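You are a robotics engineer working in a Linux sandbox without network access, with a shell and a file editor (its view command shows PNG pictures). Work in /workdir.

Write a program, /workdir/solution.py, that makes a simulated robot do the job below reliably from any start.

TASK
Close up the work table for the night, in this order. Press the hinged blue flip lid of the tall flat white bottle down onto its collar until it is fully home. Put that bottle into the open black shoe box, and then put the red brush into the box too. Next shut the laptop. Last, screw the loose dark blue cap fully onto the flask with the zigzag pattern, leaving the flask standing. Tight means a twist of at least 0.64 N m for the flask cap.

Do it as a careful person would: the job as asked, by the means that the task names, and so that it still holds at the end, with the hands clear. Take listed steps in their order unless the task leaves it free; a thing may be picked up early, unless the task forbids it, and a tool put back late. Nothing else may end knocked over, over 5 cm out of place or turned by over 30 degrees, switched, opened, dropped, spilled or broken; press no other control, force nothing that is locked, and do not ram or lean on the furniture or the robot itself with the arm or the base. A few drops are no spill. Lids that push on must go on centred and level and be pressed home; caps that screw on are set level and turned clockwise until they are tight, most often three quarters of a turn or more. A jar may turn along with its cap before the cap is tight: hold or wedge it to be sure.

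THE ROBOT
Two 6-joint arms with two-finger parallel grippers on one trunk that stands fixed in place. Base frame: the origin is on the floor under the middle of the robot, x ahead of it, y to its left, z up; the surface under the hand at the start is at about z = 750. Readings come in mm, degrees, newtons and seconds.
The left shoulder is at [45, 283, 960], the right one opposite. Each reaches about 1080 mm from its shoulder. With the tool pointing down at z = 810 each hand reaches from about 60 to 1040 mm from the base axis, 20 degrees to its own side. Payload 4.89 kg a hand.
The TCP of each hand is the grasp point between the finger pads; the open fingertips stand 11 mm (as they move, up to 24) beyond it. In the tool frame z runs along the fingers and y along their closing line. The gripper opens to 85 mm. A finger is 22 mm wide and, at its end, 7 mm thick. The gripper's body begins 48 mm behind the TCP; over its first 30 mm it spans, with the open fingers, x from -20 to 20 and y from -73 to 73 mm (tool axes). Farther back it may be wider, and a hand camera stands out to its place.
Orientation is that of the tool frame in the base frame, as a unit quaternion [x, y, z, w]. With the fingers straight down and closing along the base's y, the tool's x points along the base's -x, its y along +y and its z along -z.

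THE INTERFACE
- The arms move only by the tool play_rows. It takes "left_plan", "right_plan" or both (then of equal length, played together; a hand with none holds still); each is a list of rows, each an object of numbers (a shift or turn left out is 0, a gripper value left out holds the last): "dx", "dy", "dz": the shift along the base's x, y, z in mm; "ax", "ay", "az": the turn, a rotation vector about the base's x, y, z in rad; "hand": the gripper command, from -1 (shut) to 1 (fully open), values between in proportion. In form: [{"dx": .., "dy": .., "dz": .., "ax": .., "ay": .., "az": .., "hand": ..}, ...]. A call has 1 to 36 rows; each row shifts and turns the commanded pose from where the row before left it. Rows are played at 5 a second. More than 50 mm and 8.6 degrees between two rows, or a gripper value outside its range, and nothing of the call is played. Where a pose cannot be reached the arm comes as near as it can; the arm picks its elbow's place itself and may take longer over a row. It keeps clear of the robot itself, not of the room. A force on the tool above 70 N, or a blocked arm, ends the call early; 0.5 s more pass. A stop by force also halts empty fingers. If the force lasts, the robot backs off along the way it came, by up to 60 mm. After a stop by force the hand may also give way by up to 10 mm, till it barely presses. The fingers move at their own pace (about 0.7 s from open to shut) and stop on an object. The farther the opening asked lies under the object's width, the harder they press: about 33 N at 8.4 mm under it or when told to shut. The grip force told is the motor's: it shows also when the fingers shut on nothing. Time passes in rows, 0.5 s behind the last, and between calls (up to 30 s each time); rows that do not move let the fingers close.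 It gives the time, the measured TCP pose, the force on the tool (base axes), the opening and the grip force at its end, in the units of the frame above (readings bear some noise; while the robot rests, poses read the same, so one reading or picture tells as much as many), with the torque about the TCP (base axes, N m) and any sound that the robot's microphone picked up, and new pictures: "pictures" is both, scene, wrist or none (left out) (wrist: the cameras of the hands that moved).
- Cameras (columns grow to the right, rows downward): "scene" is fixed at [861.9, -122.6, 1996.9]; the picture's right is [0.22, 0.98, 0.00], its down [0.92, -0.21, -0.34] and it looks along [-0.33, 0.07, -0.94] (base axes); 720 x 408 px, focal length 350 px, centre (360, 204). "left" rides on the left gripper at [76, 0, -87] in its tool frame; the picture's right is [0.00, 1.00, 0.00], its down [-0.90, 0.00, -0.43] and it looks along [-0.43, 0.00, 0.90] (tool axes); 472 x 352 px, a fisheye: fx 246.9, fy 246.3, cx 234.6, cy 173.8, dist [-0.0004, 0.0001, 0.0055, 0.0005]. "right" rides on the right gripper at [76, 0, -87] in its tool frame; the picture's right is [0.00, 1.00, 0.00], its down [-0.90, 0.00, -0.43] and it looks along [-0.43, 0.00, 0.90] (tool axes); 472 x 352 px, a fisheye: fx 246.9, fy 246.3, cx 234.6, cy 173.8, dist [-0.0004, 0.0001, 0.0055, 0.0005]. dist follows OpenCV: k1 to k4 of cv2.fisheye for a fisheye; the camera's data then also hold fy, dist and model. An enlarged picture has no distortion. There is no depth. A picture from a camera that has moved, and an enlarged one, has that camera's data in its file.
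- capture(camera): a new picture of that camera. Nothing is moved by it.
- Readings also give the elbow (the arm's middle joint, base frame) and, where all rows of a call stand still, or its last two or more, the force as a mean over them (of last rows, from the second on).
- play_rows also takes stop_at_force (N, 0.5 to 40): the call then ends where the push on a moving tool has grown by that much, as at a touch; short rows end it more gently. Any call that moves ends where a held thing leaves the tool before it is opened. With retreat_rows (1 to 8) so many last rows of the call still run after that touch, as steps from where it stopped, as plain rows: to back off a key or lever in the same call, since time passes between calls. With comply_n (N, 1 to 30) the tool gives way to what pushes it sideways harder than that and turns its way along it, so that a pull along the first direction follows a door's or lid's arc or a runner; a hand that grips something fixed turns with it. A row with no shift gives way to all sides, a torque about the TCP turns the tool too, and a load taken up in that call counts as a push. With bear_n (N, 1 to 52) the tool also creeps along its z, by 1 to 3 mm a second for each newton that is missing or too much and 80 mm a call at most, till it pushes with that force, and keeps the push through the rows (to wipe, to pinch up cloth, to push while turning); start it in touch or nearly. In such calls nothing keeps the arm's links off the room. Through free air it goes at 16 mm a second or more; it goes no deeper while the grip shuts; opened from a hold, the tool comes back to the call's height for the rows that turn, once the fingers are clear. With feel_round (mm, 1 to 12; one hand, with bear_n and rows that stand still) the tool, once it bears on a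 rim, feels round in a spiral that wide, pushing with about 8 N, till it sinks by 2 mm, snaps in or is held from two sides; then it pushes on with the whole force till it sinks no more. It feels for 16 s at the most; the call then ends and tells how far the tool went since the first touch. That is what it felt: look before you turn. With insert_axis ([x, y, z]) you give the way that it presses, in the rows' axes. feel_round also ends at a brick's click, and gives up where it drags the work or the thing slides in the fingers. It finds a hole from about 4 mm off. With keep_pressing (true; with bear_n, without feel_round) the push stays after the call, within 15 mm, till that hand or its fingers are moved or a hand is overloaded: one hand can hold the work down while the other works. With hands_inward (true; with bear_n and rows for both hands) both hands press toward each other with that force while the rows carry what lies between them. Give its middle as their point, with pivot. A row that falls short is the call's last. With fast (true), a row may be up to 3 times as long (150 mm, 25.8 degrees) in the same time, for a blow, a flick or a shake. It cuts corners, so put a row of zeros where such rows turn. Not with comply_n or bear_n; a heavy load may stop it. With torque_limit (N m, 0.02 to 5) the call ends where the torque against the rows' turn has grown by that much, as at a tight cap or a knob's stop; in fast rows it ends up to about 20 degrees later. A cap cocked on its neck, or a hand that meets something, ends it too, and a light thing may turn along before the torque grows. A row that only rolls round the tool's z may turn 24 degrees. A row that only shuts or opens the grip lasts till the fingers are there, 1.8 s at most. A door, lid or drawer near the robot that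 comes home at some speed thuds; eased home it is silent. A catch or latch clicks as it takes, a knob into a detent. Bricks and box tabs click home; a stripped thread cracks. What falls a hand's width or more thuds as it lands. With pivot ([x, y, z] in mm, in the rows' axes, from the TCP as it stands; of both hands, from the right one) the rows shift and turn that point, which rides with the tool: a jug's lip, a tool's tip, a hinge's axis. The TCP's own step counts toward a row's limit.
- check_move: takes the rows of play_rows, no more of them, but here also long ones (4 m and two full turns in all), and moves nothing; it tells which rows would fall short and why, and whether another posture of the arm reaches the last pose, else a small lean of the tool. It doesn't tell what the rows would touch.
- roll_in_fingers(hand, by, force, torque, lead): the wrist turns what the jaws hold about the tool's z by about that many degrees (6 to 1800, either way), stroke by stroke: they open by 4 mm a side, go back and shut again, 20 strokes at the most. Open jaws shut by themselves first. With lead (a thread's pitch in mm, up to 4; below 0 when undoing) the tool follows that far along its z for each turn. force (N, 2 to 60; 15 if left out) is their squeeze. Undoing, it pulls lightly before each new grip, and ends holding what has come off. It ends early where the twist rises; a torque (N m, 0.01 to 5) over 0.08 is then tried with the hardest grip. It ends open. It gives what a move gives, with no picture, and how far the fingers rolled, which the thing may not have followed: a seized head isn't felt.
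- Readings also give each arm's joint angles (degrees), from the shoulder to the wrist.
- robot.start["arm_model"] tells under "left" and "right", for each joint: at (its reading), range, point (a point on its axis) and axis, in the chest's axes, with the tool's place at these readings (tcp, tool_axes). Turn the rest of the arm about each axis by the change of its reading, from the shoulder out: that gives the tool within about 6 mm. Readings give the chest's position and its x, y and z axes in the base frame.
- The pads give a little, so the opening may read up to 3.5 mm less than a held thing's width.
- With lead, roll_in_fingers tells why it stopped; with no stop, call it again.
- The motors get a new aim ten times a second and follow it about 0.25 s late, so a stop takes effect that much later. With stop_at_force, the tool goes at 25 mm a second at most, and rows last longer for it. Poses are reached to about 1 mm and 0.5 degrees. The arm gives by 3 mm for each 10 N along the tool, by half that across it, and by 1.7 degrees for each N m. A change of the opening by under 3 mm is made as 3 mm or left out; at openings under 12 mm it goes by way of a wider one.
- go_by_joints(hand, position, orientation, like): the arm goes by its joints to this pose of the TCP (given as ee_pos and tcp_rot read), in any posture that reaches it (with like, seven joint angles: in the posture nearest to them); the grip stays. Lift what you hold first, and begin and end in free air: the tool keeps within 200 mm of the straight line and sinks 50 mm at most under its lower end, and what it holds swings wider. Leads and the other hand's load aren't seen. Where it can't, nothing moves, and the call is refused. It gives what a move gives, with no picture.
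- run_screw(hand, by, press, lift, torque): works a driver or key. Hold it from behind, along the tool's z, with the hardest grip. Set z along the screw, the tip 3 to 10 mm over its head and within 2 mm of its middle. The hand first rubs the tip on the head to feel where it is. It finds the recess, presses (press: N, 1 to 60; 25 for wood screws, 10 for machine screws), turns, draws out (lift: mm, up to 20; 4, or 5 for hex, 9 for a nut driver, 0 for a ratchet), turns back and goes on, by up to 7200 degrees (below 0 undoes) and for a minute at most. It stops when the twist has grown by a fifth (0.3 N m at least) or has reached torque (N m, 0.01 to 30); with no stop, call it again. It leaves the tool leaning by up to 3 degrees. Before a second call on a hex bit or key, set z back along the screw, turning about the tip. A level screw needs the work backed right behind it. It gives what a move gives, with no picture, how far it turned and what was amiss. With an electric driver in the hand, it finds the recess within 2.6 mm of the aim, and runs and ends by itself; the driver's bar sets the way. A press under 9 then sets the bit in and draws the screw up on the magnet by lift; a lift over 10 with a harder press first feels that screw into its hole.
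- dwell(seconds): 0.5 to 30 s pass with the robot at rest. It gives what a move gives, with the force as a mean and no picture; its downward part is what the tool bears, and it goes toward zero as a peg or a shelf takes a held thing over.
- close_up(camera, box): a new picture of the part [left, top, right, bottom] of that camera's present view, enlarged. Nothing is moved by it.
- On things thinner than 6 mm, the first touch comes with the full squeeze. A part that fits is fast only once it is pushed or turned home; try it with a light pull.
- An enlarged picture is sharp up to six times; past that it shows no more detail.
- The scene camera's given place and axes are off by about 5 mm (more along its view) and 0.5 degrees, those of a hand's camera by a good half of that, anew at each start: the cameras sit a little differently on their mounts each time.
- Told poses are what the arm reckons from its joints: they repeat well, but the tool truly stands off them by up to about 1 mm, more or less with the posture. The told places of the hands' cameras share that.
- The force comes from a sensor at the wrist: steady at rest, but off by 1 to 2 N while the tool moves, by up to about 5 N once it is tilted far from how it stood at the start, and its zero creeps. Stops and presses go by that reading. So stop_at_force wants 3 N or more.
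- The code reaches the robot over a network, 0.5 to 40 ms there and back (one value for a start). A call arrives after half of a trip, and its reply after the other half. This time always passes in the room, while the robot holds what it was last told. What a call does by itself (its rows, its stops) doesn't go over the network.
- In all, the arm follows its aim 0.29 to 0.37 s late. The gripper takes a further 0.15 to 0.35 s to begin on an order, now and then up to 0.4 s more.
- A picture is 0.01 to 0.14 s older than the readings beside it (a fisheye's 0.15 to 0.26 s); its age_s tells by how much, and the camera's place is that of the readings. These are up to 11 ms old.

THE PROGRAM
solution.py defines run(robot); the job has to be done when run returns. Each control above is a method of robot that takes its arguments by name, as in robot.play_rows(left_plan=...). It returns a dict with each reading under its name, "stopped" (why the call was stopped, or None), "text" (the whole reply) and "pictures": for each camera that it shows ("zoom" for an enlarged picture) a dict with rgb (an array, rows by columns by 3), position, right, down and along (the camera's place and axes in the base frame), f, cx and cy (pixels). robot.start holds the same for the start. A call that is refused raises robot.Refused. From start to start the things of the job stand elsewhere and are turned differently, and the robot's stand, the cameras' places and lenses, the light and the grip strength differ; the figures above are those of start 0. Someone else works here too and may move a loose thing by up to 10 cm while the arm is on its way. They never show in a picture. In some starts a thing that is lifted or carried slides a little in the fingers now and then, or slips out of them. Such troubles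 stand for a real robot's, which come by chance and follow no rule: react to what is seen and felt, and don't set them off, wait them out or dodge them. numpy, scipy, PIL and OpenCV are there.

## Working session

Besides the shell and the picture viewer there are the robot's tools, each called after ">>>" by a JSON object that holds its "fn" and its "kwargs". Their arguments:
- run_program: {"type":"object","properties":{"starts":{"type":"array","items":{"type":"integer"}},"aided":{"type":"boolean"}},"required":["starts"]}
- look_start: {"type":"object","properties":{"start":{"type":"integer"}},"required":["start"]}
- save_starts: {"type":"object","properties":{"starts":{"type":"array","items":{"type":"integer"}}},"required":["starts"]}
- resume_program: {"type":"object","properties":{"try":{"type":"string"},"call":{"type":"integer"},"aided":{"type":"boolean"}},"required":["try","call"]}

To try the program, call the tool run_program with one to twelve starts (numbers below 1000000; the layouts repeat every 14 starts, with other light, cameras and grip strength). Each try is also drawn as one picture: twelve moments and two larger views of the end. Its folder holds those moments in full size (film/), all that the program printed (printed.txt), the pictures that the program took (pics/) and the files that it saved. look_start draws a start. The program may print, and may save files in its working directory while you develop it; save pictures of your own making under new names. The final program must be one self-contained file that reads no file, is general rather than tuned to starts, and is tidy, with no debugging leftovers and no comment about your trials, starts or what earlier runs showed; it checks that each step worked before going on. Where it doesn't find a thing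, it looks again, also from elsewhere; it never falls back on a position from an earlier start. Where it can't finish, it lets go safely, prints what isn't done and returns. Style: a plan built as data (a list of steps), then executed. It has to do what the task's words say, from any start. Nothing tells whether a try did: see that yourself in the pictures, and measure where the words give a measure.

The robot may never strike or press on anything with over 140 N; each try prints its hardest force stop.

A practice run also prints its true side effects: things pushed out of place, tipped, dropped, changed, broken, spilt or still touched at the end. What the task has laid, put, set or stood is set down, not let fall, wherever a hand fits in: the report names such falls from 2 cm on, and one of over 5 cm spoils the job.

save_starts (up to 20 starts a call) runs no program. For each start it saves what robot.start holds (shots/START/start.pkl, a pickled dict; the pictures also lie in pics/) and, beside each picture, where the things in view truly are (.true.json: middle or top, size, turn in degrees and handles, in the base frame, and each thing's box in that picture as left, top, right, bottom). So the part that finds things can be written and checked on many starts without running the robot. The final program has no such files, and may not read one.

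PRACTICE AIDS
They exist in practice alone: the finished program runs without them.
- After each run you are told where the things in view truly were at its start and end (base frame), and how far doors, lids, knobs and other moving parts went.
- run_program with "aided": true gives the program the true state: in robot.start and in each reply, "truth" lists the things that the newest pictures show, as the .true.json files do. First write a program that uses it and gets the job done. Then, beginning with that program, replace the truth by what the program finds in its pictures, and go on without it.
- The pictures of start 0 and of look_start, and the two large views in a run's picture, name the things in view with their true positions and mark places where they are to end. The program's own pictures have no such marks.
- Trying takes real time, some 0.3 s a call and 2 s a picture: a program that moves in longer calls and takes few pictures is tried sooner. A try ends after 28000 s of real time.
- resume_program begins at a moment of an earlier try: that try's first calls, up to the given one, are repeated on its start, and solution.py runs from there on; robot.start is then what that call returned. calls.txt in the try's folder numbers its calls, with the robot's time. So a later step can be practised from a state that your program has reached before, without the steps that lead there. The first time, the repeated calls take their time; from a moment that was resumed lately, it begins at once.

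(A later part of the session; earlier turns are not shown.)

```bash
cd /workdir && cat src/c_view.py src/d_things.py
```

```text
# --------------------------------------------------------------------------- pictures

def ramp(value, low, high):
    return np.clip((value - low) / (high - low), 0, 1)


def ring(centre, radius, first=(1, 0, 0), second=(0, 1, 0), count=24):
    """Points of a circle in the plane of two directions."""
    angle = np.linspace(0, 2 * math.pi, count, endpoint=False)[:, None]
    return centre + radius * (np.cos(angle) * first + np.sin(angle) * second)


def grid(low, high, cell, z):
    """Points of a level grid, by rows of x and columns of y."""
    x, y = np.meshgrid(np.arange(low[0], high[0], cell), np.arange(low[1], high[1], cell), indexing="ij")
    return np.dstack([x, y, np.full_like(x, z)]).astype(float)


class View:
    """One picture with its camera. Colours are scaled so that the table is white."""

    def __init__(self, picture, shift, robot_balls):
        self.origin = np.array(picture["position"]) + shift
        self.axes = np.array([unit(picture[name]) for name in ("right", "down", "along")])
        self.focal = np.array([picture["f"], picture.get("fy", picture["f"])])
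        self.centre = np.array([picture["cx"], picture["cy"]]) - 0.5
        self.fisheye = picture["dist"] if picture.get("model") == "fisheye" else None
        rgb = cv2.GaussianBlur(picture["rgb"].astype(np.float32), (0, 0), 0.7)
        self.seen = self.unhidden(rgb.shape[:2], robot_balls)
        self.rgb = rgb / self.white(rgb)
        self.grey = self.rgb.mean(axis=2)
        self.glare = (rgb.min(axis=2) > 215) & (rgb.max(axis=2) > 248)
        self.rgb[self.glare] = self.grey[self.glare, None]
        self.shares = {}

    def project(self, points):
        local = (points - self.origin) @ self.axes.T
        aside = np.maximum(np.hypot(local[..., 0], local[..., 1]), 1e-6)
        angle = np.minimum(np.arctan2(aside, local[..., 2]), 1.5)
        if self.fisheye is None:
            radius = np.tan(angle)
        else:
            radius = angle * np.polyval([*self.fisheye[::-1], 1.0], angle * angle)
        return local[..., :2] * (radius / aside)[..., None] * self.focal + self.centre

    def sample(self, image, points):
        """An image of this view at the places of points in the room; zero outside."""
        pixels = self.project(points).astype(np.float32)
        values = cv2.remap(image, pixels.reshape(-1, pixels.shape[-2], 2), None, cv2.INTER_LINEAR)
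        return values.reshape(pixels.shape[:-1] + image.shape[2:])

    def steepness(self, points):
        """The sine of the angle at which the view looks down on points."""
        rays = self.origin - points
        return np.maximum(rays[..., 2], 0) / np.linalg.norm(rays, axis=-1)

    def unhidden(self, size, balls):
        """Where the picture shows neither the robot nor the rim of the lens."""
        seen = np.ones(size, np.uint8)
        if self.fisheye is not None:
            rows, columns = np.indices(size)
            seen[np.hypot(columns - self.centre[0], rows - self.centre[1]) > 1.04 * self.focal[0]] = 0
        for *middle, radius in balls:
            toward, distance = unit(middle - self.origin), np.linalg.norm(middle - self.origin)
            if distance > 1.5 * radius and toward @ self.axes[2] > 0.3:
                first = unit(cross(toward, self.axes[1]))
                outline = self.project(ring(middle, 1.1 * radius + 1, first, cross(toward, first), 12))
                cv2.fillConvexPoly(seen, cv2.convexHull(outline.round().astype(np.int32)), 0)
        return seen.astype(np.float32)

    def white(self, rgb):
        """The usual colour of the bright, plain parts of the picture."""
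        colours = rgb[self.seen > 0][::7]
        plain = colours[np.ptp(colours, axis=1) < 0.22 * colours.max(axis=1)]
        plain = plain if len(plain) > 200 else colours
        level = plain.mean(axis=1)
        low, high = np.percentile(level, [65, 90])
        return np.maximum(np.median(plain[(level >= low) & (level <= high)], axis=0), 20)

    def share(self, colour):
        """How much each pixel looks like a colour, from 0 to 1."""
        if colour not in self.shares:
            self.shares[colour] = colour(self).astype(np.float32)
        return self.shares[colour]


def blue(view):
    r, g, b = np.moveaxis(view.rgb, 2, 0)
    return np.maximum(ramp(b - r, 0.13, 0.27), ramp((b - r) / (b + 0.1), 0.3, 0.5)) * ramp(g - r, -0.01, 0.03)


def navy(view):
    r, g, b = np.moveaxis(view.rgb, 2, 0)
    return ramp((b - np.maximum(r, g)) / (b + 0.1), 0.07, 0.15) * ramp(np.abs(g - r), 0.09, 0.05) * ramp(view.grey, 0.85, 0.65)


def red(view):
    r, g, b = np.moveaxis(view.rgb, 2, 0)
    return ramp((r - g) / (r + 0.1), 0.15, 0.35) * ramp(g - b, 0.06, 0.02)


def pink(view):
    r, g, b = np.moveaxis(view.rgb, 2, 0)
    return ramp((r - g) / (r + 0.1), 0.07, 0.15) * ramp(np.abs(g - b), 0.09, 0.05)


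def brown(view):
    r, g, b = np.moveaxis(view.rgb, 2, 0)
    return ramp((r - b) / (r + 0.08), 0.14, 0.24) * ramp((g - b) / (g + 0.08), 0.06, 0.12)


def dark(view):
    return ramp(view.grey, 0.62, 0.38) * ramp(np.ptp(view.rgb, axis=2), 0.14, 0.08)


def black(view):
    return ramp(view.grey, 0.42, 0.2) * ramp(np.ptp(view.rgb, axis=2), 0.12, 0.06)


def not_black(view):
    return ramp(view.grey, 0.16, 0.3)


def pale(view):
    return ramp(view.grey, 0.3, 0.55) * ramp(np.ptp(view.rgb, axis=2) / (view.grey + 0.1), 0.35, 0.2)


def bare(view):
    """Wide, even stretches of the table's own colour; glare counts for little."""
    level = np.log(view.grey + 0.1)
    detail = np.abs(cv2.GaussianBlur(level, (0, 0), 1.0) - cv2.GaussianBlur(level, (0, 0), 2.5))
    r, g, b = np.moveaxis(cv2.GaussianBlur(view.rgb, (0, 0), 1.5) / (view.grey[..., None] + 0.1), 2, 0)
    plain = (detail < 0.016) & (b - g < 0.018) & (np.maximum(r, g) - b < 0.07) & (view.grey > 0.5) & (view.seen > 0)
    plain = cv2.morphologyEx(plain.astype(np.uint8), cv2.MORPH_OPEN, cv2.getStructuringElement(cv2.MORPH_ELLIPSE, (11, 11)))
    _, labels, sizes, _ = cv2.connectedComponentsWithStats(plain)
    wide = plain * (sizes[:, cv2.CC_STAT_AREA] > 500)[labels]
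    return cv2.dilate(wide, np.ones((3, 3), np.uint8)) * np.where(view.glare, 0.3, 1.0)


def heights(views):
    """Two height maps of the work area: up to where no two views see bare table through it, and where they also agree in colour."""
    outline = np.full(grid(*WORK_AREA, CELL, TABLE).shape[:2], TABLE)
    tops = outline.copy()
    for z in np.arange(TABLE + 15, TABLE + 190, 12):
        points = grid(*WORK_AREA, CELL, z)
        filled = (sum(view.sample(view.share(bare), points) for view in views) < 1.5) & (outline > z - 46)
        outline[filled] = z
        points = points[filled]
        if len(points):
            colours = np.array([view.sample(view.rgb, points) for view in views])
            trust = np.array([view.sample(view.seen, points) * view.steepness(points) ** 2 for view in views])
            alike = np.abs(colours[:, None] - colours).max(axis=3) < 0.16
            filled[filled] = (alike * trust).sum(axis=1).max(axis=0) > 0.75 * trust.sum(axis=0)
            tops[ndimage.binary_opening(filled, np.ones((2, 2)))] = z
    return outline, tops


class Window:
    """The part of a view round a point, straightened, for comparing with a model's outline."""

    def __init__(self, view, centre, radius, size=180):
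        self.view, self.size = view, size
        along = unit(centre - view.origin)
        right = unit(cross(view.axes[1], along))
        self.axes = np.array([right, cross(along, right), along])
        self.scale = np.linalg.norm(centre - view.origin) * (size - 1) / (2 * radius)
        span = np.linspace(-radius, radius, size)
        self.points = centre + span[None, :, None] * self.axes[0] + span[:, None, None] * self.axes[1]
        self.seen = view.sample(view.seen, self.points)
        self.votes = {}

    def match(self, pieces, colours):
        """Per colour of some convex pieces (points, colour; later ones in front): votes, visible and whole area."""
        labels = np.zeros((self.size, self.size), np.uint8)
        for points, colour in pieces:
            local = (points - self.view.origin) @ self.axes.T
            pixels = local[:, :2] / np.maximum(local[:, 2:], 10) * self.scale + (self.size - 1) / 2
            cv2.fillConvexPoly(labels, cv2.convexHull((16 * pixels).round().astype(np.int32)), colours.index(colour) + 1, 8, 4)
        totals = []
        for label, colour in enumerate(colours, 1):
            if colour not in self.votes:
                vote = self.view.sample(2 * self.view.share(colour) - 1, self.points) * self.seen
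                self.votes[colour] = cv2.merge([vote, self.seen, np.ones_like(vote)])
            mask = cv2.compare(labels, label, cv2.CMP_EQ)
            totals.append(np.array(cv2.mean(self.votes[colour], mask)[:3]) * cv2.countNonZero(mask))
        return np.array(totals)


def climb(score, start, steps):
    """Parameters near `start` with the highest score."""
    best = np.array(start, float)
    for scale in (1.0, 0.4):
        simplex = np.vstack([np.zeros(len(steps)), np.eye(len(steps)) * scale]) - scale / 3
        found = optimize.minimize(lambda u, origin=best: -score(origin + u * steps), simplex[0], method="Nelder-Mead",
                                  options={"initial_simplex": simplex, "xatol": 0.03, "fatol": math.inf, "maxfev": 160})
        best = best + found.x * steps
    return best


# --------------------------------------------------------------------------- the things of the job

def block(origin, axes, *spans):
    """Corners of a block that spans (from, to) along each of three directions."""
    return origin + np.array(list(itertools.product(*spans)), float) @ np.array(axes)


def row_of_posts(start, end, radius):
    """Posts from one top point to another."""
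    count = int(apart(start, end) / radius) + 2
    return np.column_stack([np.linspace(start, end, count), np.full(count, radius)])


class Thing:
    """A thing with a model; `place` holds x, y and whatever else the model needs."""

    name = ""
    colours = {}  # the model's colours with their weights; it is spotted by a level patch of the first
    level, patch, round_patch = TABLE, (0, 0), False
    extent, steps, tries = 0, (), 2  # radius of the model; first steps of a fit, and how many guesses it follows up
    enough = 0.4
    distance, standoff = 0, 85  # from where it is best looked at, and from where the hand feels its way to it

    def __init__(self):
        self.place = None

    @property
    def position(self):
        return at(self.place, self.level)

    def guesses(self, x, y, yaw):
        """Places to start a fit from, given where the coloured patch lies."""
        return [(x, y)]

    def pieces(self, place, eye):
        """The coloured convex pieces that show the thing from a viewpoint."""
        raise NotImplementedError

    def middle(self, place):
        return at(place, self.level)

    def posts(self):
        """The thing as an obstacle."""
        raise NotImplementedError

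    def template(self, yaw, cell):
        """Weights that favour the colour inside the patch and not round it."""
        length, width = self.patch
        rim = 0.15 * width + 8
        reach = math.ceil((math.hypot(length, width) / 2 + rim) / cell)
        offsets = grid((-reach, -reach), (reach + 1, reach + 1), 1, 0) * cell
        along, across = np.abs(offsets @ heading(yaw)), np.abs(offsets @ heading(yaw + 90))
        beyond = np.hypot(along, across) - length / 2 if self.round_patch else np.maximum(along - length / 2, across - width / 2)
        inside, outside = beyond < -1, (beyond > 3) & (beyond < rim)
        return (inside / inside.sum() - 0.8 * outside / outside.sum()).astype(np.float32)

    def spots(self, views, low, high, region, count=3):
        """The likeliest (score, x, y, yaw) of the coloured patch, from all views laid over each other at its height."""
        cell = min(8.0, self.patch[1] / 10)
        margin = self.patch[0]
        points = grid(np.subtract(low, margin), np.add(high, margin), cell, self.level)
        total, weight = np.zeros(points.shape[:2], np.float32), np.full(points.shape[:2], 0.05, np.float32)
        for view in views:
            trust = view.sample(view.seen, points) * view.steepness(points) ** 4
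            total += trust * view.sample(view.share(next(iter(self.colours))), points)
            weight += trust
        yaws = [0] if self.round_patch else range(0, 180, 6)
        scores = np.array([cv2.filter2D(total / weight, -1, self.template(yaw, cell)) for yaw in yaws])
        inside = region(points) if region else ((points[..., :2] >= low) & (points[..., :2] <= high)).all(axis=2)
        best = np.where(inside, scores.max(axis=0), 0)
        found = []
        while len(found) < count and best.max() > 0.25:
            index = np.unravel_index(best.argmax(), best.shape)
            found.append((best.max(), *points[index][:2], yaws[scores[(slice(None), *index)].argmax()]))
            best[np.linalg.norm(points - points[index], axis=2) < self.patch[1]] = 0
        return found

    def fit(self, views, guesses):
        """The best place near some guesses, with how well it matches (up to 1); None if no view shows it."""
        middle = np.mean([self.middle(guess) for guess in guesses], axis=0)
        facing = [view for view in views if view.sample(view.seen, ring(middle, self.extent / 3)).mean() > 0.3]
        facing.sort(key=lambda view: apart(view.origin, middle) + 0.3 * view.origin[2])
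        windows = [Window(view, middle, self.extent) for view in facing[:8]]
        if not windows:
            return None, 0.0

        def score(place):
            """Colours that the table has too can only count against a place."""
            votes, visible, _ = sum(self.match(window, place) for window in windows).T
            return (votes - visible * [colour in (pale, not_black) for colour in self.colours]) @ list(self.colours.values())

        def quality(totals):
            return min((votes / max(visible, 0.6 * whole) for votes, visible, whole in totals if whole > 0.08 * totals[0][2]), default=0.0)

        starts = sorted(guesses, key=score)[-self.tries:]
        place = max((climb(score, start, self.steps) for start in starts), key=score)
        matches = sorted((self.match(window, place) for window in windows), key=quality)
        return place, quality(sum(matches[(len(matches) - 1) // 2:]))  # other things may hide it in some of the views

    def match(self, window, place):
        return window.match(self.pieces(place, window.view.origin), list(self.colours))

    def find(self, views, region=None):
        """Update the place from the views, within a region or else near the last place; True if it was seen."""
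        low, high = WORK_AREA if region else (self.place[:2] - 170, self.place[:2] + 170)
        fits = [(score, *self.fit(views, self.guesses(*spot))) for score, *spot in self.spots(views, low, high, region)]
        _, place, self.quality = max(fits, key=lambda fit: fit[0] * fit[2], default=(0, None, 0.0))
        if self.quality >= self.enough:
            self.move_to(place)
        return self.quality >= self.enough

    def move_to(self, place):
        self.place = np.array(place, float)

    def shown_by(self, view):
        """Whether the view would show most of the thing, past the robot's own parts."""
        _, visible, whole = self.match(Window(view, self.middle(self.place), self.extent), self.place)[0]
        return visible > 0.6 * whole

    def still_there(self, view, tolerance=11.0):
        place, self.quality = self.fit([view], [self.place])
        return self.quality >= 0.5 * self.enough and apart(place, self.place) < tolerance


class Portable(Thing):
    """A thing that a hand carries. Its frame stands on the table, turned with it."""

    opening, widths = WIDEST, (0, 0)  # of the jaws before the grip, and least and most in it
    floor, backs_out = TABLE, False  # whether it is lifted along the fingers rather than straight up
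    patience, off_middle = 8, 40  # the rating given up to save a second carry; its usual place in the box
    slide = 20  # how far it can slide down in the fingers and still be held

    def frame(self, place=None):
        place = self.place if place is None else place
        return at(place, self.floor), turn(UP, place[2] if len(place) > 2 else 0)

    def grasps(self):
        """Poses of the hand in the thing's frame, each with a bonus."""
        raise NotImplementedError

    def balls(self):
        """The thing's bulk in its frame."""
        raise NotImplementedError

    def posts(self):
        balls = placed(self.balls(), self.frame())
        return balls + np.outer(balls[:, 3], [0, 0, 1, 0])


class Bottle(Portable):
    """Place: x, y, the direction in which the lid shuts, the lid's angle."""

    name, colours = "bottle", {blue: 1}
    level, patch, round_patch = TABLE + 205, (40, 40), True
    extent, steps, distance = 65, (4, 4, 15, 20), 200
    opening, widths, standoff, slide = WIDEST, (30, 52), 115, 56
    patience, off_middle = 35, 106
    SHUT = 40  # pictures do not tell smaller angles from a shut lid

    def guesses(self, x, y, yaw):
        return [(x, y, facing, lid) for facing in range(0, 360, 20) for lid in (110, 50)] + [(x, y, 0, 0)]

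    def on_lid(self, place, angle, out, above):
        """A point of the lid at an angle: `out` from the hinge along it and `above` its inner face."""
        forward, lifted = heading(place[2]), turn(heading(place[2] - 90), angle)
        return at(place, self.level + 2) - 19.6 * forward + lifted @ (out * forward + above * UP)

    def pieces(self, place, eye):
        collar = np.vstack([ring(at(place, z), 19.6) for z in (self.level - 17, self.level)])
        angle = max(place[3], 0)
        along = unit(self.on_lid(place, angle, 1, 0) - self.on_lid(place, angle, 0, 0))
        lid = np.vstack([ring(self.on_lid(place, angle, 19.6, above), 19.6, along, heading(place[2] + 90)) for above in (-1.5, 8)])
        return [(collar, blue), (lid, blue)]

    def move_to(self, place):
        shut = place[3] < self.SHUT and self.place is not None  # a shut lid does not show which way the bottle faces
        super().move_to([*place[:2], self.place[2], 0] if shut else place)

    def grasps(self):
        """Across the flat faces: best slantwise on the body, where a slide does no harm, else from above."""
        found = [(-30, (180 * UP, pointing(yaw))) for yaw in (90, -90)]
        for yaw, lean in itertools.product((90, -90), (45, 58, -45, -58)):
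            found.append((-0.15 * abs(lean) + 7 - 3 * (lean > 0), (136 * UP - math.copysign(6, lean) * heading(yaw), pointing(yaw, lean))))
        return found

    def balls(self):
        body = [(0, y, z, 23) for y in (-18, 0, 18) for z in (15, 55, 95, 135)]
        lid = self.on_lid(np.zeros(3), max(self.place[3], 0), 20, -10) - TABLE * UP
        return np.array(body + [(0, 0, 165, 25), (0, 0, 198, 21), (*lid, 24)])

    def berths(self, box):
        """Places in the box: across either end."""
        return [(*(box.position + along * heading(box.place[2]))[:2], box.place[2] + way) for along in (-112, -100, 100, 112) for way in (0, 180)]


class Box(Thing):
    """Place: x, y, the direction of its length."""

    name, colours = "box", {brown: 1}
    level, patch = TABLE + 116, (305, 185)
    extent, steps, distance = 230, (6, 6, 3), 380

    def guesses(self, x, y, yaw):
        return [(x, y, yaw)]

    def pieces(self, place, eye):
        axes = heading(place[2]), heading(place[2] + 90), UP
        return [(block(at(place, self.level), axes, (-152, 152), (-92, 92), (0,)), brown)]

    def posts(self):
        axes = heading(self.place[2]), heading(self.place[2] + 90), UP
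        corners = block(self.position, axes, (-157, 157), (-97, 97), (0,))[[0, 1, 3, 2, 0]]
        return np.vstack([row_of_posts(a, b, 5) for a, b in zip(corners, corners[1:])])

    def beyond(self, points):
        """How far points lie outside the box's walls, seen from above."""
        offsets = np.abs((points[..., :2] - self.place[:2]) @ turn(UP, self.place[2])[:2, :2])
        return (offsets - np.array(self.patch) / 2).max(axis=-1)


class Brush(Portable):
    """Place: x and y of the middle of its length, the direction of its head."""

    name, colours = "brush", {red: 1, dark: 0.7}
    level, patch = TABLE + 38, (80, 36)
    extent, steps, distance = 120, (4, 4, 4), 340
    opening, widths, standoff, backs_out = 54, (30, 44), 100, True

    def guesses(self, x, y, yaw):
        return [(*(np.array([x, y, 0]) - 54 * heading(way))[:2], way) for way in (yaw, yaw + 180)]

    def pieces(self, place, eye):
        origin, axes = at(place, TABLE), (heading(place[2]), heading(place[2] + 90), UP)
        handle = np.vstack([block(origin, axes, (-4,), (-9, 9), (22, 32)), block(origin, axes, (-55,), (-8, 8), (10, 20))])
        return [(handle, dark), (block(origin, axes, (-3, 22), (-10, 10), (26, 34)), red),
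                (block(origin, axes, (20, 95), (-17.5, 17.5), (27, 37)), red)]

    def grasps(self):
        found = []
        for along, lean, yaw in itertools.product((45, 65, 84), (0, 13, 22, 31), (0, 180)):
            bonus = -0.1 * lean - 0.08 * (along - 45)
            found.append((bonus, (np.array([along, 0, 36.0]), turn([0, 1, 0], lean) @ pointing(yaw))))
        return found

    def balls(self):
        head = [(x, 0, 21, 19) for x in (35, 56, 77)]
        return np.array(head + [(x, 0, 30 + 0.22 * x, 11) for x in range(-86, 20, 20)], float)

    def berths(self, box):
        """Places in the box: along its length."""
        return [(*(box.position + along * heading(box.place[2]))[:2], box.place[2] + way)
                for along in (-47, -39, -30, -15, 15, 30, 39, 47) for way in (0, 180)]


class Laptop(Thing):
    """Place: x and y of the middle of its hinge, the direction in which the lid shuts, the lid's angle."""

    name, colours = "laptop", {dark: 1, pale: 0.3}
    level, patch = TABLE + 16, (312, 217)
    extent, steps, tries, distance = 300, (8, 8, 3, 8), 6, 450

    def guesses(self, x, y, yaw):
        ways = [way for way in (yaw - 90, yaw + 90) if self.place is None or abs(wrap(way - self.place[2])) < 90]
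        return [(*(np.array([x, y, 0]) - 108 * heading(way))[:2], way, lid) for way in ways for lid in (110, 55, 0)]

    def middle(self, place):
        return at(place, self.level + 40) + 60 * heading(place[2])

    def lid_axes(self, place, angle):
        """Directions along the lid, along the hinge and out of the lid's back."""
        lifted = turn(heading(place[2] - 90), angle)
        return lifted @ heading(place[2]), heading(place[2] + 90), lifted @ UP

    def pieces(self, place, eye):
        hinge, lid = at(place, self.level), self.lid_axes(place, max(place[3], 0))
        screen = [(block(hinge, lid, (25, 205), (-147, 147), (0,)), pale)] if (eye - hinge) @ lid[2] < -40 else []
        return [(block(hinge, self.lid_axes(place, 0), (-4, 213), (-155, 155), (-12, -2)), dark),
                (block(hinge, lid, (0, 215), (-155, 155), (0, 4)), dark)] + screen

    def posts(self):
        rows = []
        for angle, out in itertools.product((0, self.place[3]), range(10, 215, 28)):
            along, across, _ = self.lid_axes(self.place, max(angle, 0))
            rows.append(row_of_posts(*(self.position + 10 * UP + out * along + side * across for side in (-148, 148)), 14))
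        return np.vstack(rows)


class Flask(Thing):
    """Place: x, y."""

    name, colours = "flask", {black: 1, not_black: 0.3}
    level, patch, round_patch = TABLE + 200, (58, 58), True
    extent, steps, distance, standoff = 90, (4, 4), 260, 130
    enough = 0.5
    opening, widths = WIDEST, (68, 78)
    MOUTH = 30.9

    def pieces(self, place, eye):
        body = np.vstack([ring(at(place, self.level - 90), 35), ring(at(place, self.level), 41)])
        return [(body, not_black), (ring(at(place, self.level), 29.5), black)]

    def posts(self):
        return np.array([[*self.position, 38]])

    def mouth(self, view):
        """The middle of the mouth, from the inner edge of its bright rim in one enlarged view; None if unclear."""
        centre, radii = self.position, np.arange(20, 41, 0.1)
        spokes = ring(np.zeros(3), 1, count=90)
        for _ in range(2):
            grey = view.sample(view.grey, centre + spokes[:, None] * radii[:, None])
            rise = ndimage.gaussian_filter1d(np.log(grey + 0.25), 3, axis=1, order=1)
            peaks = (rise == ndimage.maximum_filter1d(rise, 15, axis=1)) & (rise > 0.5 * rise.max(axis=1, keepdims=True))
            edge = centre + spokes * radii[peaks.argmax(axis=1), None]
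            circle = optimize.least_squares(lambda c, edge=edge: np.hypot(*(edge[:, :2] - c[:2]).T) - c[2],
                                            [*centre[:2], self.MOUTH], loss="cauchy", f_scale=0.3)
            centre = at(circle.x, self.level)
        if (np.abs(circle.fun) < 0.5).mean() < 0.6 or abs(circle.x[2] - self.MOUTH) > 2.5:
            return None
        return view.origin + (centre - view.origin) * self.MOUTH / circle.x[2]


class Cap(Portable):
    """Place: x, y."""

    name, colours = "cap", {navy: 1}
    level, patch, round_patch = TABLE + 23, (66, 66), True
    extent, steps, distance = 60, (4, 4), 260
    opening, widths = WIDEST, (60, 70)
    turned = 0.0  # degrees by which it has been screwed on

    def pieces(self, place, eye):
        return [(np.vstack([ring(at(place, z), 32.5) for z in (self.floor + 1, self.level - 1)]), navy)]

    def rest_on(self, place, floor):
        self.place, self.floor, self.level, self.turned = np.array(place[:2]), floor, floor + 23, 0.0

    def grasps(self):
        return [(0, (21.5 * UP, pointing(yaw))) for yaw in range(0, 360, 30)]

    def balls(self):
        return np.column_stack([ring(11.5 * UP, 22, count=8), np.full(8, 12)])
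```

```bash
cd /workdir && cat src/e_bench.py src/h_plan.py src/dev.py
```

```text
# --------------------------------------------------------------------------- looking and moving about

class Rack:
    """The drying rack by the table's right edge: a leaning pink leg, and a towel that overhangs the table."""

    LEAN = np.array([-0.02, 0.05, 1.0])

    def __init__(self):
        self.foot = np.array([490, -630, TABLE])  # until it is seen, as near as it can stand to the arm

    def find(self, views):
        feet = grid((380, -850), (700, -560), 6, TABLE)
        legs = [feet + height * self.LEAN for height in range(0, 400, 50)]
        votes = sum(view.sample(view.share(pink) * view.seen, points) for view in views for points in legs)
        if votes.max() > 6:
            self.foot = feet[votes > 0.85 * votes.max()].mean(axis=0)

    def posts(self):
        top = self.foot + 900 * UP
        return np.vstack([[*(top + [-10, 25, 0]), 35], row_of_posts(top + [230, 105, 0], top + [650, 105, 0], 45)])


class Bench:
    """What is known of the table, with the looks that keep it up to date and the moves that rely on it."""

    SURVEY = [(400, 400), (400, 130), (640, 130), (770, 130), (610, 350)]  # for the left hand; mirrored for the right

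    def __init__(self, robot):
        self.rig = Rig(robot)
        self.arms = self.rig.arms
        self.things = [Bottle(), Box(), Brush(), Laptop(), Flask(), Cap()]
        self.bottle, self.box, self.brush, self.laptop, self.flask, self.cap = self.things
        unknown = grid((400, WORK_AREA[0][1]), WORK_AREA[1], 80, TABLE + 260).reshape(-1, 3)
        self.clutter = np.column_stack([unknown, np.full(len(unknown), 60)])
        self.rack = Rack()
        self.overview, self.accounted = [], None  # the last survey's views, and the known things' posts at that time
        self.inland = None  # how far each cell of the work area lies from the table's edge

    def obstacles(self, *without):
        """Posts of the known things that stand on and by the table, and posts of the clutter."""
        skipped = [*without, *(arm.held for arm in self.arms if arm.grasp is not None)]
        known = [thing.posts() for thing in self.things if thing.place is not None and thing not in skipped]
        return np.vstack([self.rack.posts(), *known]), self.clutter

    def on_table(self, points, inset=20):
        cells = np.moveaxis((points[..., :2] - WORK_AREA[0]) / CELL, -1, 0)
        return ndimage.map_coordinates(self.inland, cells, order=0) > inset

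    def on_table_or_box(self, points):
        return self.on_table(points) | (self.box.place is not None and self.box.beyond(points) < 0)

    def go(self, arm, goal, step=40.0):
        """Take a hand to a pose through free air; the other arm steps aside unless it holds something."""
        if arm.other.held is None:
            self.park(arm.other)
        self.travel(arm, goal, step)

    def travel(self, arm, goal, step=40.0):
        poses = arm.find_route(goal, self.obstacles())
        if poses is None:
            raise Failed(f"the {arm.name} arm has no free way")
        if not arm.follow(poses, step):
            raise Failed(f"the {arm.name} arm was stopped on its way: {self.rig.state['stopped']}")

    def park(self, arm):
        if np.linalg.norm(arm.pose[0] - arm.parking[0]) > 20:
            self.travel(arm, arm.parking)

    def picture(self, arm):
        self.rig.call("dwell", seconds=0.5)
        picture = self.rig.call("capture", camera=arm.name)["pictures"][arm.name]
        return View(picture, arm.pose[1] @ arm.camera_shift, np.vstack([each.body() for each in self.arms]))

    def close_up(self, arm, view, point, radius):
        """An enlarged, unmasked picture of what lies round a point of the hand's present view."""
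        half = view.focal[0] * radius / np.linalg.norm(point - view.origin)
        middle = np.clip(view.project(point), half, np.array(view.seen.shape[::-1]) - half)
        box = [int(edge) for edge in (*(middle - half), *(middle + half))]
        picture = self.rig.call("close_up", camera=arm.name, box=box)["pictures"]["zoom"]
        return View(picture, arm.pose[1] @ arm.camera_shift, [])

    def survey(self, things, shift=0):
        """Look over the whole table with both hands; find the things and map the clutter. Returns those not seen."""
        views = []
        for arm in sorted(self.arms, key=lambda arm: np.linalg.norm(arm.pose[0] - arm.parking[0]), reverse=True):
            if arm.held is None:
                for x, y in self.SURVEY:
                    pose = np.array([x - shift, (y - shift) * arm.outward, TABLE + 410]), pointing(-shift * arm.outward / 2)
                    if arm.room([pose], self.obstacles(), WIDEST, other=arm.other.resting()).min() > MARGIN:
                        self.go(arm, pose)
                        arm.open(WIDEST)
                        views.append(self.picture(arm))
        outline, tops = heights(views)
        table = np.zeros(tops.shape, np.uint8)
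        cv2.fillConvexPoly(table, cv2.convexHull(cv2.findNonZero(ndimage.binary_opening(outline == TABLE, iterations=6).astype(np.uint8))), 1)
        self.inland = cv2.distanceTransform(np.pad(table, 1), cv2.DIST_L2, 3)[1:-1, 1:-1] * CELL
        self.rack.find(views)
        missing = [thing for thing in things if not thing.find(views, self.on_table_or_box)]
        self.overview, self.accounted = views, self.obstacles()[0]
        self.clutter = self.clutter_of(outline, tops)
        return missing

    def clutter_of(self, outline, tops):
        """Posts for whatever two height maps show on the table besides the known things."""
        tops = ndimage.maximum_filter(np.where(tops > TABLE + 90, outline, tops), 2)
        cells = (tops > TABLE + 30) & (self.inland > 25) & (np.indices(tops.shape) % 2 == 0).all(axis=0)
        posts = np.column_stack([grid(*WORK_AREA, CELL, TABLE)[cells][:, :2], tops[cells], np.where(tops[cells] > TABLE + 140, 14, 7)])
        known = np.vstack([self.accounted, self.obstacles()[0]])
        reach = known[:, 3] + np.where(known[:, 2] > TABLE + 60, 30, 14)
        posts = posts[(cdist(posts[:, :2], known[:, :2]) > reach).all(axis=1)]
        return posts if self.box.place is None else posts[self.box.beyond(posts) > 50]

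    def refine_clutter(self, thing, views):
        """Map the clutter round a thing anew, with close views added."""
        old, new = self.clutter, self.clutter_of(*heights(self.overview + views))
        far, near = (cdist(posts[:, :2], [thing.place[:2]])[:, 0] for posts in (old, new))
        self.clutter = np.vstack([old[far > 130], new[near <= 130]])

    def viewpoints(self, arm, thing):
        """Up to three poses, turned well apart, from which a hand's camera sees the thing freely."""
        middle, poses = thing.middle(thing.place), []
        obstacles, screens = self.obstacles(), self.obstacles(thing)[0]
        other = arm.other.resting()
        for turned in range(-120, 121, 30):
            for lean, farther in ((0, 0), (0, 80), (-12, 80), (20, 0), (20, 80), (35, 80)):
                rot = pointing(arm.bearing(middle) + turned, lean)
                eye = middle - (thing.distance + farther) * rot @ unit([-0.25, 0, 1])
                sight = np.column_stack([np.linspace(eye, middle + 30 * unit(eye - middle), 16), np.full(16, 12)])
                pose = eye - rot @ arm.camera, rot
                free = arm.reaches([pose], 14) and arm.room([pose], obstacles, WIDEST, other=other).min() >= MARGIN
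                if free and gap_to_posts(sight, screens) > 0:
                    poses.append(pose)
                    break
        poses = [poses[k] for k in sorted({0, len(poses) // 2, len(poses) - 1})] if poses else []
        return poses[::-1] if poses and np.trace(poses[-1][1].T @ arm.pose[1]) > np.trace(poses[0][1].T @ arm.pose[1]) else poses

    def look_at(self, thing, arm=None):
        """Find the thing anew from close by; if it is not there, look over the table for it."""
        for attempt in range(5):
            idle = [each for each in self.arms if each.held is None]
            eyes = arm or min(idle, key=lambda each: apart(each.model.base, thing.place))
            views, was = [], thing.position
            for pose in self.viewpoints(eyes, thing):
                self.go(eyes, pose)
                eyes.open(WIDEST)
                views.append(self.picture(eyes))
            found = bool(views) and thing.find(views)
            if found and apart(was, thing.place) < 40 and any(thing.still_there(view) for view in views[-1:]):
                return views
            if not found and attempt:
                self.survey([thing], 25 * (attempt - 1))
        raise Failed(f"the {thing.name} cannot be seen clearly")

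    def confirm(self, arm, thing, tolerance=11.0):
        """Make sure, just before a touch, that the thing is where it was seen."""
        view = self.picture(arm)
        if thing.shown_by(view) and not thing.still_there(view, tolerance):
            thing.find([view])
            raise Failed(f"the {thing.name} is no longer where it was")

    def rating(self, arm, poses, opening, *without, load=None, other=None):
        """How much room a hand has in these poses; minus infinity if it would touch something known."""
        obstacles = self.obstacles(*without)[0], self.clutter[self.clutter[:, 2] > TABLE + 75]
        known, clutter = arm.room(poses, obstacles, opening, load, arm.other.resting() if other is None else other)
        if known < 3:
            return -math.inf
        slack = min(arm.model.slack(arm.model.solve(*pose)) for pose in poses)
        stretch = max(apart(poses[0][0], arm.model.base) - 650, 0)
        return min(2 * known, MARGIN) + min(3 * clutter - 2 * MARGIN, MARGIN) + 0.1 * min(known, clutter) + 0.2 * min(slack, 30) - 0.04 * stretch


def best(choices, what):
    """The choice with the highest rating, of (rating, ...) tuples."""
    choice = max(choices, key=lambda each: each[0], default=(-math.inf,))
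    if choice[0] == -math.inf:
        raise Failed(f"there is no room to {what}")
    return choice[1:]


# --------------------------------------------------------------------------- the plan

def find_everything(bench):
    missing = bench.things
    for shift in (0, 30, 60):
        missing = missing and bench.survey(missing, shift)
    if missing:
        raise Failed("not found: " + ", ".join(thing.name for thing in missing))


def let_go(bench):
    """Empty the hands: the flask stays where it stands, anything else is laid down."""
    for arm in bench.arms:
        if arm.held is bench.flask:
            release_flask(arm)
    for arm in bench.arms:
        if arm.held is not None:
            lay_down(bench, arm)


def clear_hands(bench):
    for arm in sorted(bench.arms, key=lambda arm: -arm.pose[0][2]):
        bench.park(arm)


Step = collections.namedtuple("Step", "task act check")

PLAN = [
    Step("find the things on the table", find_everything, None),
    Step("press the bottle's flip lid home", shut_flip_lid, flip_lid_is_shut),
    Step("put the bottle into the box", lambda bench: put_in_box(bench, bench.bottle), lambda bench: is_in_box(bench, bench.bottle)),
    Step("put the brush into the box", lambda bench: put_in_box(bench, bench.brush), lambda bench: is_in_box(bench, bench.brush)),
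    Step("shut the laptop", shut_laptop, laptop_is_shut),
    Step("screw the cap onto the flask", screw_cap_on, cap_is_on),
    Step("take the hands clear", clear_hands, None),
]


def carry_out(bench, step):
    """Attempt a step until its check passes; True if it did."""
    for _ in range(ATTEMPTS):
        try:
            let_go(bench)
            step.act(bench)
            if step.check is None or step.check(bench):
                return True
            print("  the check shows that it is not done")
        except (Failed, bench.rig.robot.Refused) as trouble:
            print(f"  {trouble}")
    return False


def run(robot):
    bench = Bench(robot)
    for number, step in enumerate(PLAN):
        print(f"{number + 1}. {step.task}")
        if not carry_out(bench, step):
            carry_out(bench, PLAN[-1])
            print("Not done: " + "; ".join(each.task for each in PLAN[number:-1] or PLAN[-1:]))
            return
    print("Done.")


# ---- dev only
import pickle as _pk, time as _tm
_T = {}; _LOG = []; _N = [0]; _F = open('dev.txt', 'w'); _print = print
def _log(*a): _print(*a, file=_F, flush=True)
def print(*a):
    _log(*a)
    if not str(a[0]).startswith('   '): _print(*a)
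def _truth(name):
    T = _T; P = lambda n: np.array(T[n]['centre'], float)
    try:
        if name == 'bottle': return np.array([*P('cream cleaner')[:2], T['cream cleaner']['yaw'] - 90, T['cream cleaner flip lid']['now']])
        if name == 'box': return np.array([*P('shoe box')[:2], T['shoe box']['yaw']])
        if name == 'brush': return np.array([*P('red sole brush')[:2], T['red sole brush']['yaw'] + 90])
        if name == 'laptop': return np.array([*T['laptop lid']['pivot'][:2], azimuth(np.cross(UP, T['laptop lid']['axis'])), T['laptop lid']['now']])
        if name == 'flask': return P('zigzag-patterned flask')[:2]
        if name == 'cap': return P('flask cap')[:2]
    except KeyError: return None
_WATCH = ('cream cleaner', 'shoe box', 'red sole brush', 'zigzag-patterned flask', 'flask cap', 'pump collar', 'steel bowl')
_call = Rig.call
def _logged(self, name, **a):
    r = _call(self, name, **a); _N[0] += 1
    for t in r.get('truth', []):
        o = _T.get(t['name'])
        if o and t['name'] in _WATCH and t['name'] not in [dict(bottle='cream cleaner', brush='red sole brush', cap='flask cap').get(x.held.name) for x in self.arms if x.held] and (np.abs(np.subtract(o['centre'], t['centre'])).max() > 1.5 or abs(o.get('tilt', 0) - t.get('tilt', 0)) > 1 or abs(wrap(o['yaw'] - t['yaw'])) > 2):
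            print(f"      [truth {_N[0]}] {t['name']} {o['centre']} -> {t['centre']} yaw {o['yaw']}->{t['yaw']} tilt {t.get('tilt')}")
        _T[t['name']] = t
    for arm in self.arms:
        if arm.held is not None and name == 'play_rows' and arm.name + '_plan' in a:
            t = _T[dict(bottle='cream cleaner', brush='red sole brush', cap='flask cap', flask='zigzag-patterned flask')[arm.held.name]] if _T else dict(centre=arm.pose[0])
            print(f"      [hold {_N[0]} t={r['time']}] {arm.held.name} tcp {arm.pose[0].round(0)} w {arm.opening} g {arm.read('gripper_force')} F {arm.read('force')} M {arm.read('moment')} in hand {(arm.pose[1].T @ (t['centre'] - arm.pose[0])).round(0)} tilt {t.get('tilt')}")
    heard = [x for x in r['text'].split('\n') if x.startswith('heard')]
    if r.get('stopped') or heard: print(f"      [call {_N[0]} t={r.get('time')}] {str(r.get('stopped'))[:110]} {heard or ''}")
    if r.get('pictures'):
        _LOG.append((_N[0], name, a, r['pictures'], {k: v for k, v in self.state.items() if k not in ('pictures', 'truth')}, dict(_T), [(x.camera_shift, x.load) for x in self.arms]))
    return r
Rig.call = _logged
_find = Thing.find
def _found(self, views, *a, **k):
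    ok = _find(self, views, *a, **k); t = _truth(self.name); e = ''
    if ok and t is not None:
        e = self.place[:len(t)] - t
        if len(e) > 2: e[2] = wrap(e[2], 180 if self.name == 'box' else 360)
        e = f'err {e.round(1)}'
    print(f"    [find {_N[0]}] {self.name} {len(views)}v {ok} q{self.quality:.2f} {None if self.place is None else self.place.round(0)} {e}")
    return ok
Thing.find = _found
_still = Thing.still_there
def _stilled(self, view, *a):
    ok = _still(self, view, *a)
    if not ok or self.quality < 0.4: print(f"    [still {_N[0]}] {self.name} {ok} q{self.quality:.2f}")
    return ok
Thing.still_there = _stilled
_best = best
def best(choices, what):
    choices = list(choices); c = max(choices, key=lambda e: e[0], default=(-math.inf,))
    print(f"    [best] {what}: {c[0]:.0f} of {sum(e[0] > -math.inf for e in choices)}/{len(choices)}", [e.name for e in c if isinstance(e, Arm)], [round(math.degrees(math.asin(e[1][2, 0]))) for e in c if isinstance(e, tuple) and np.shape(e[1]) == (3, 3)])
    return _best(choices, what)
_run = run
def run(robot):
    np.set_printoptions(suppress=True, linewidth=200)
    for t in robot.start.get('truth', []): _T[t['name']] = t
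    t0 = _tm.process_time()
    try: _run(robot)
    finally:
        _log('cpu', round(_tm.process_time() - t0)); _pk.dump(_LOG, open('log.pkl', 'wb'))
```

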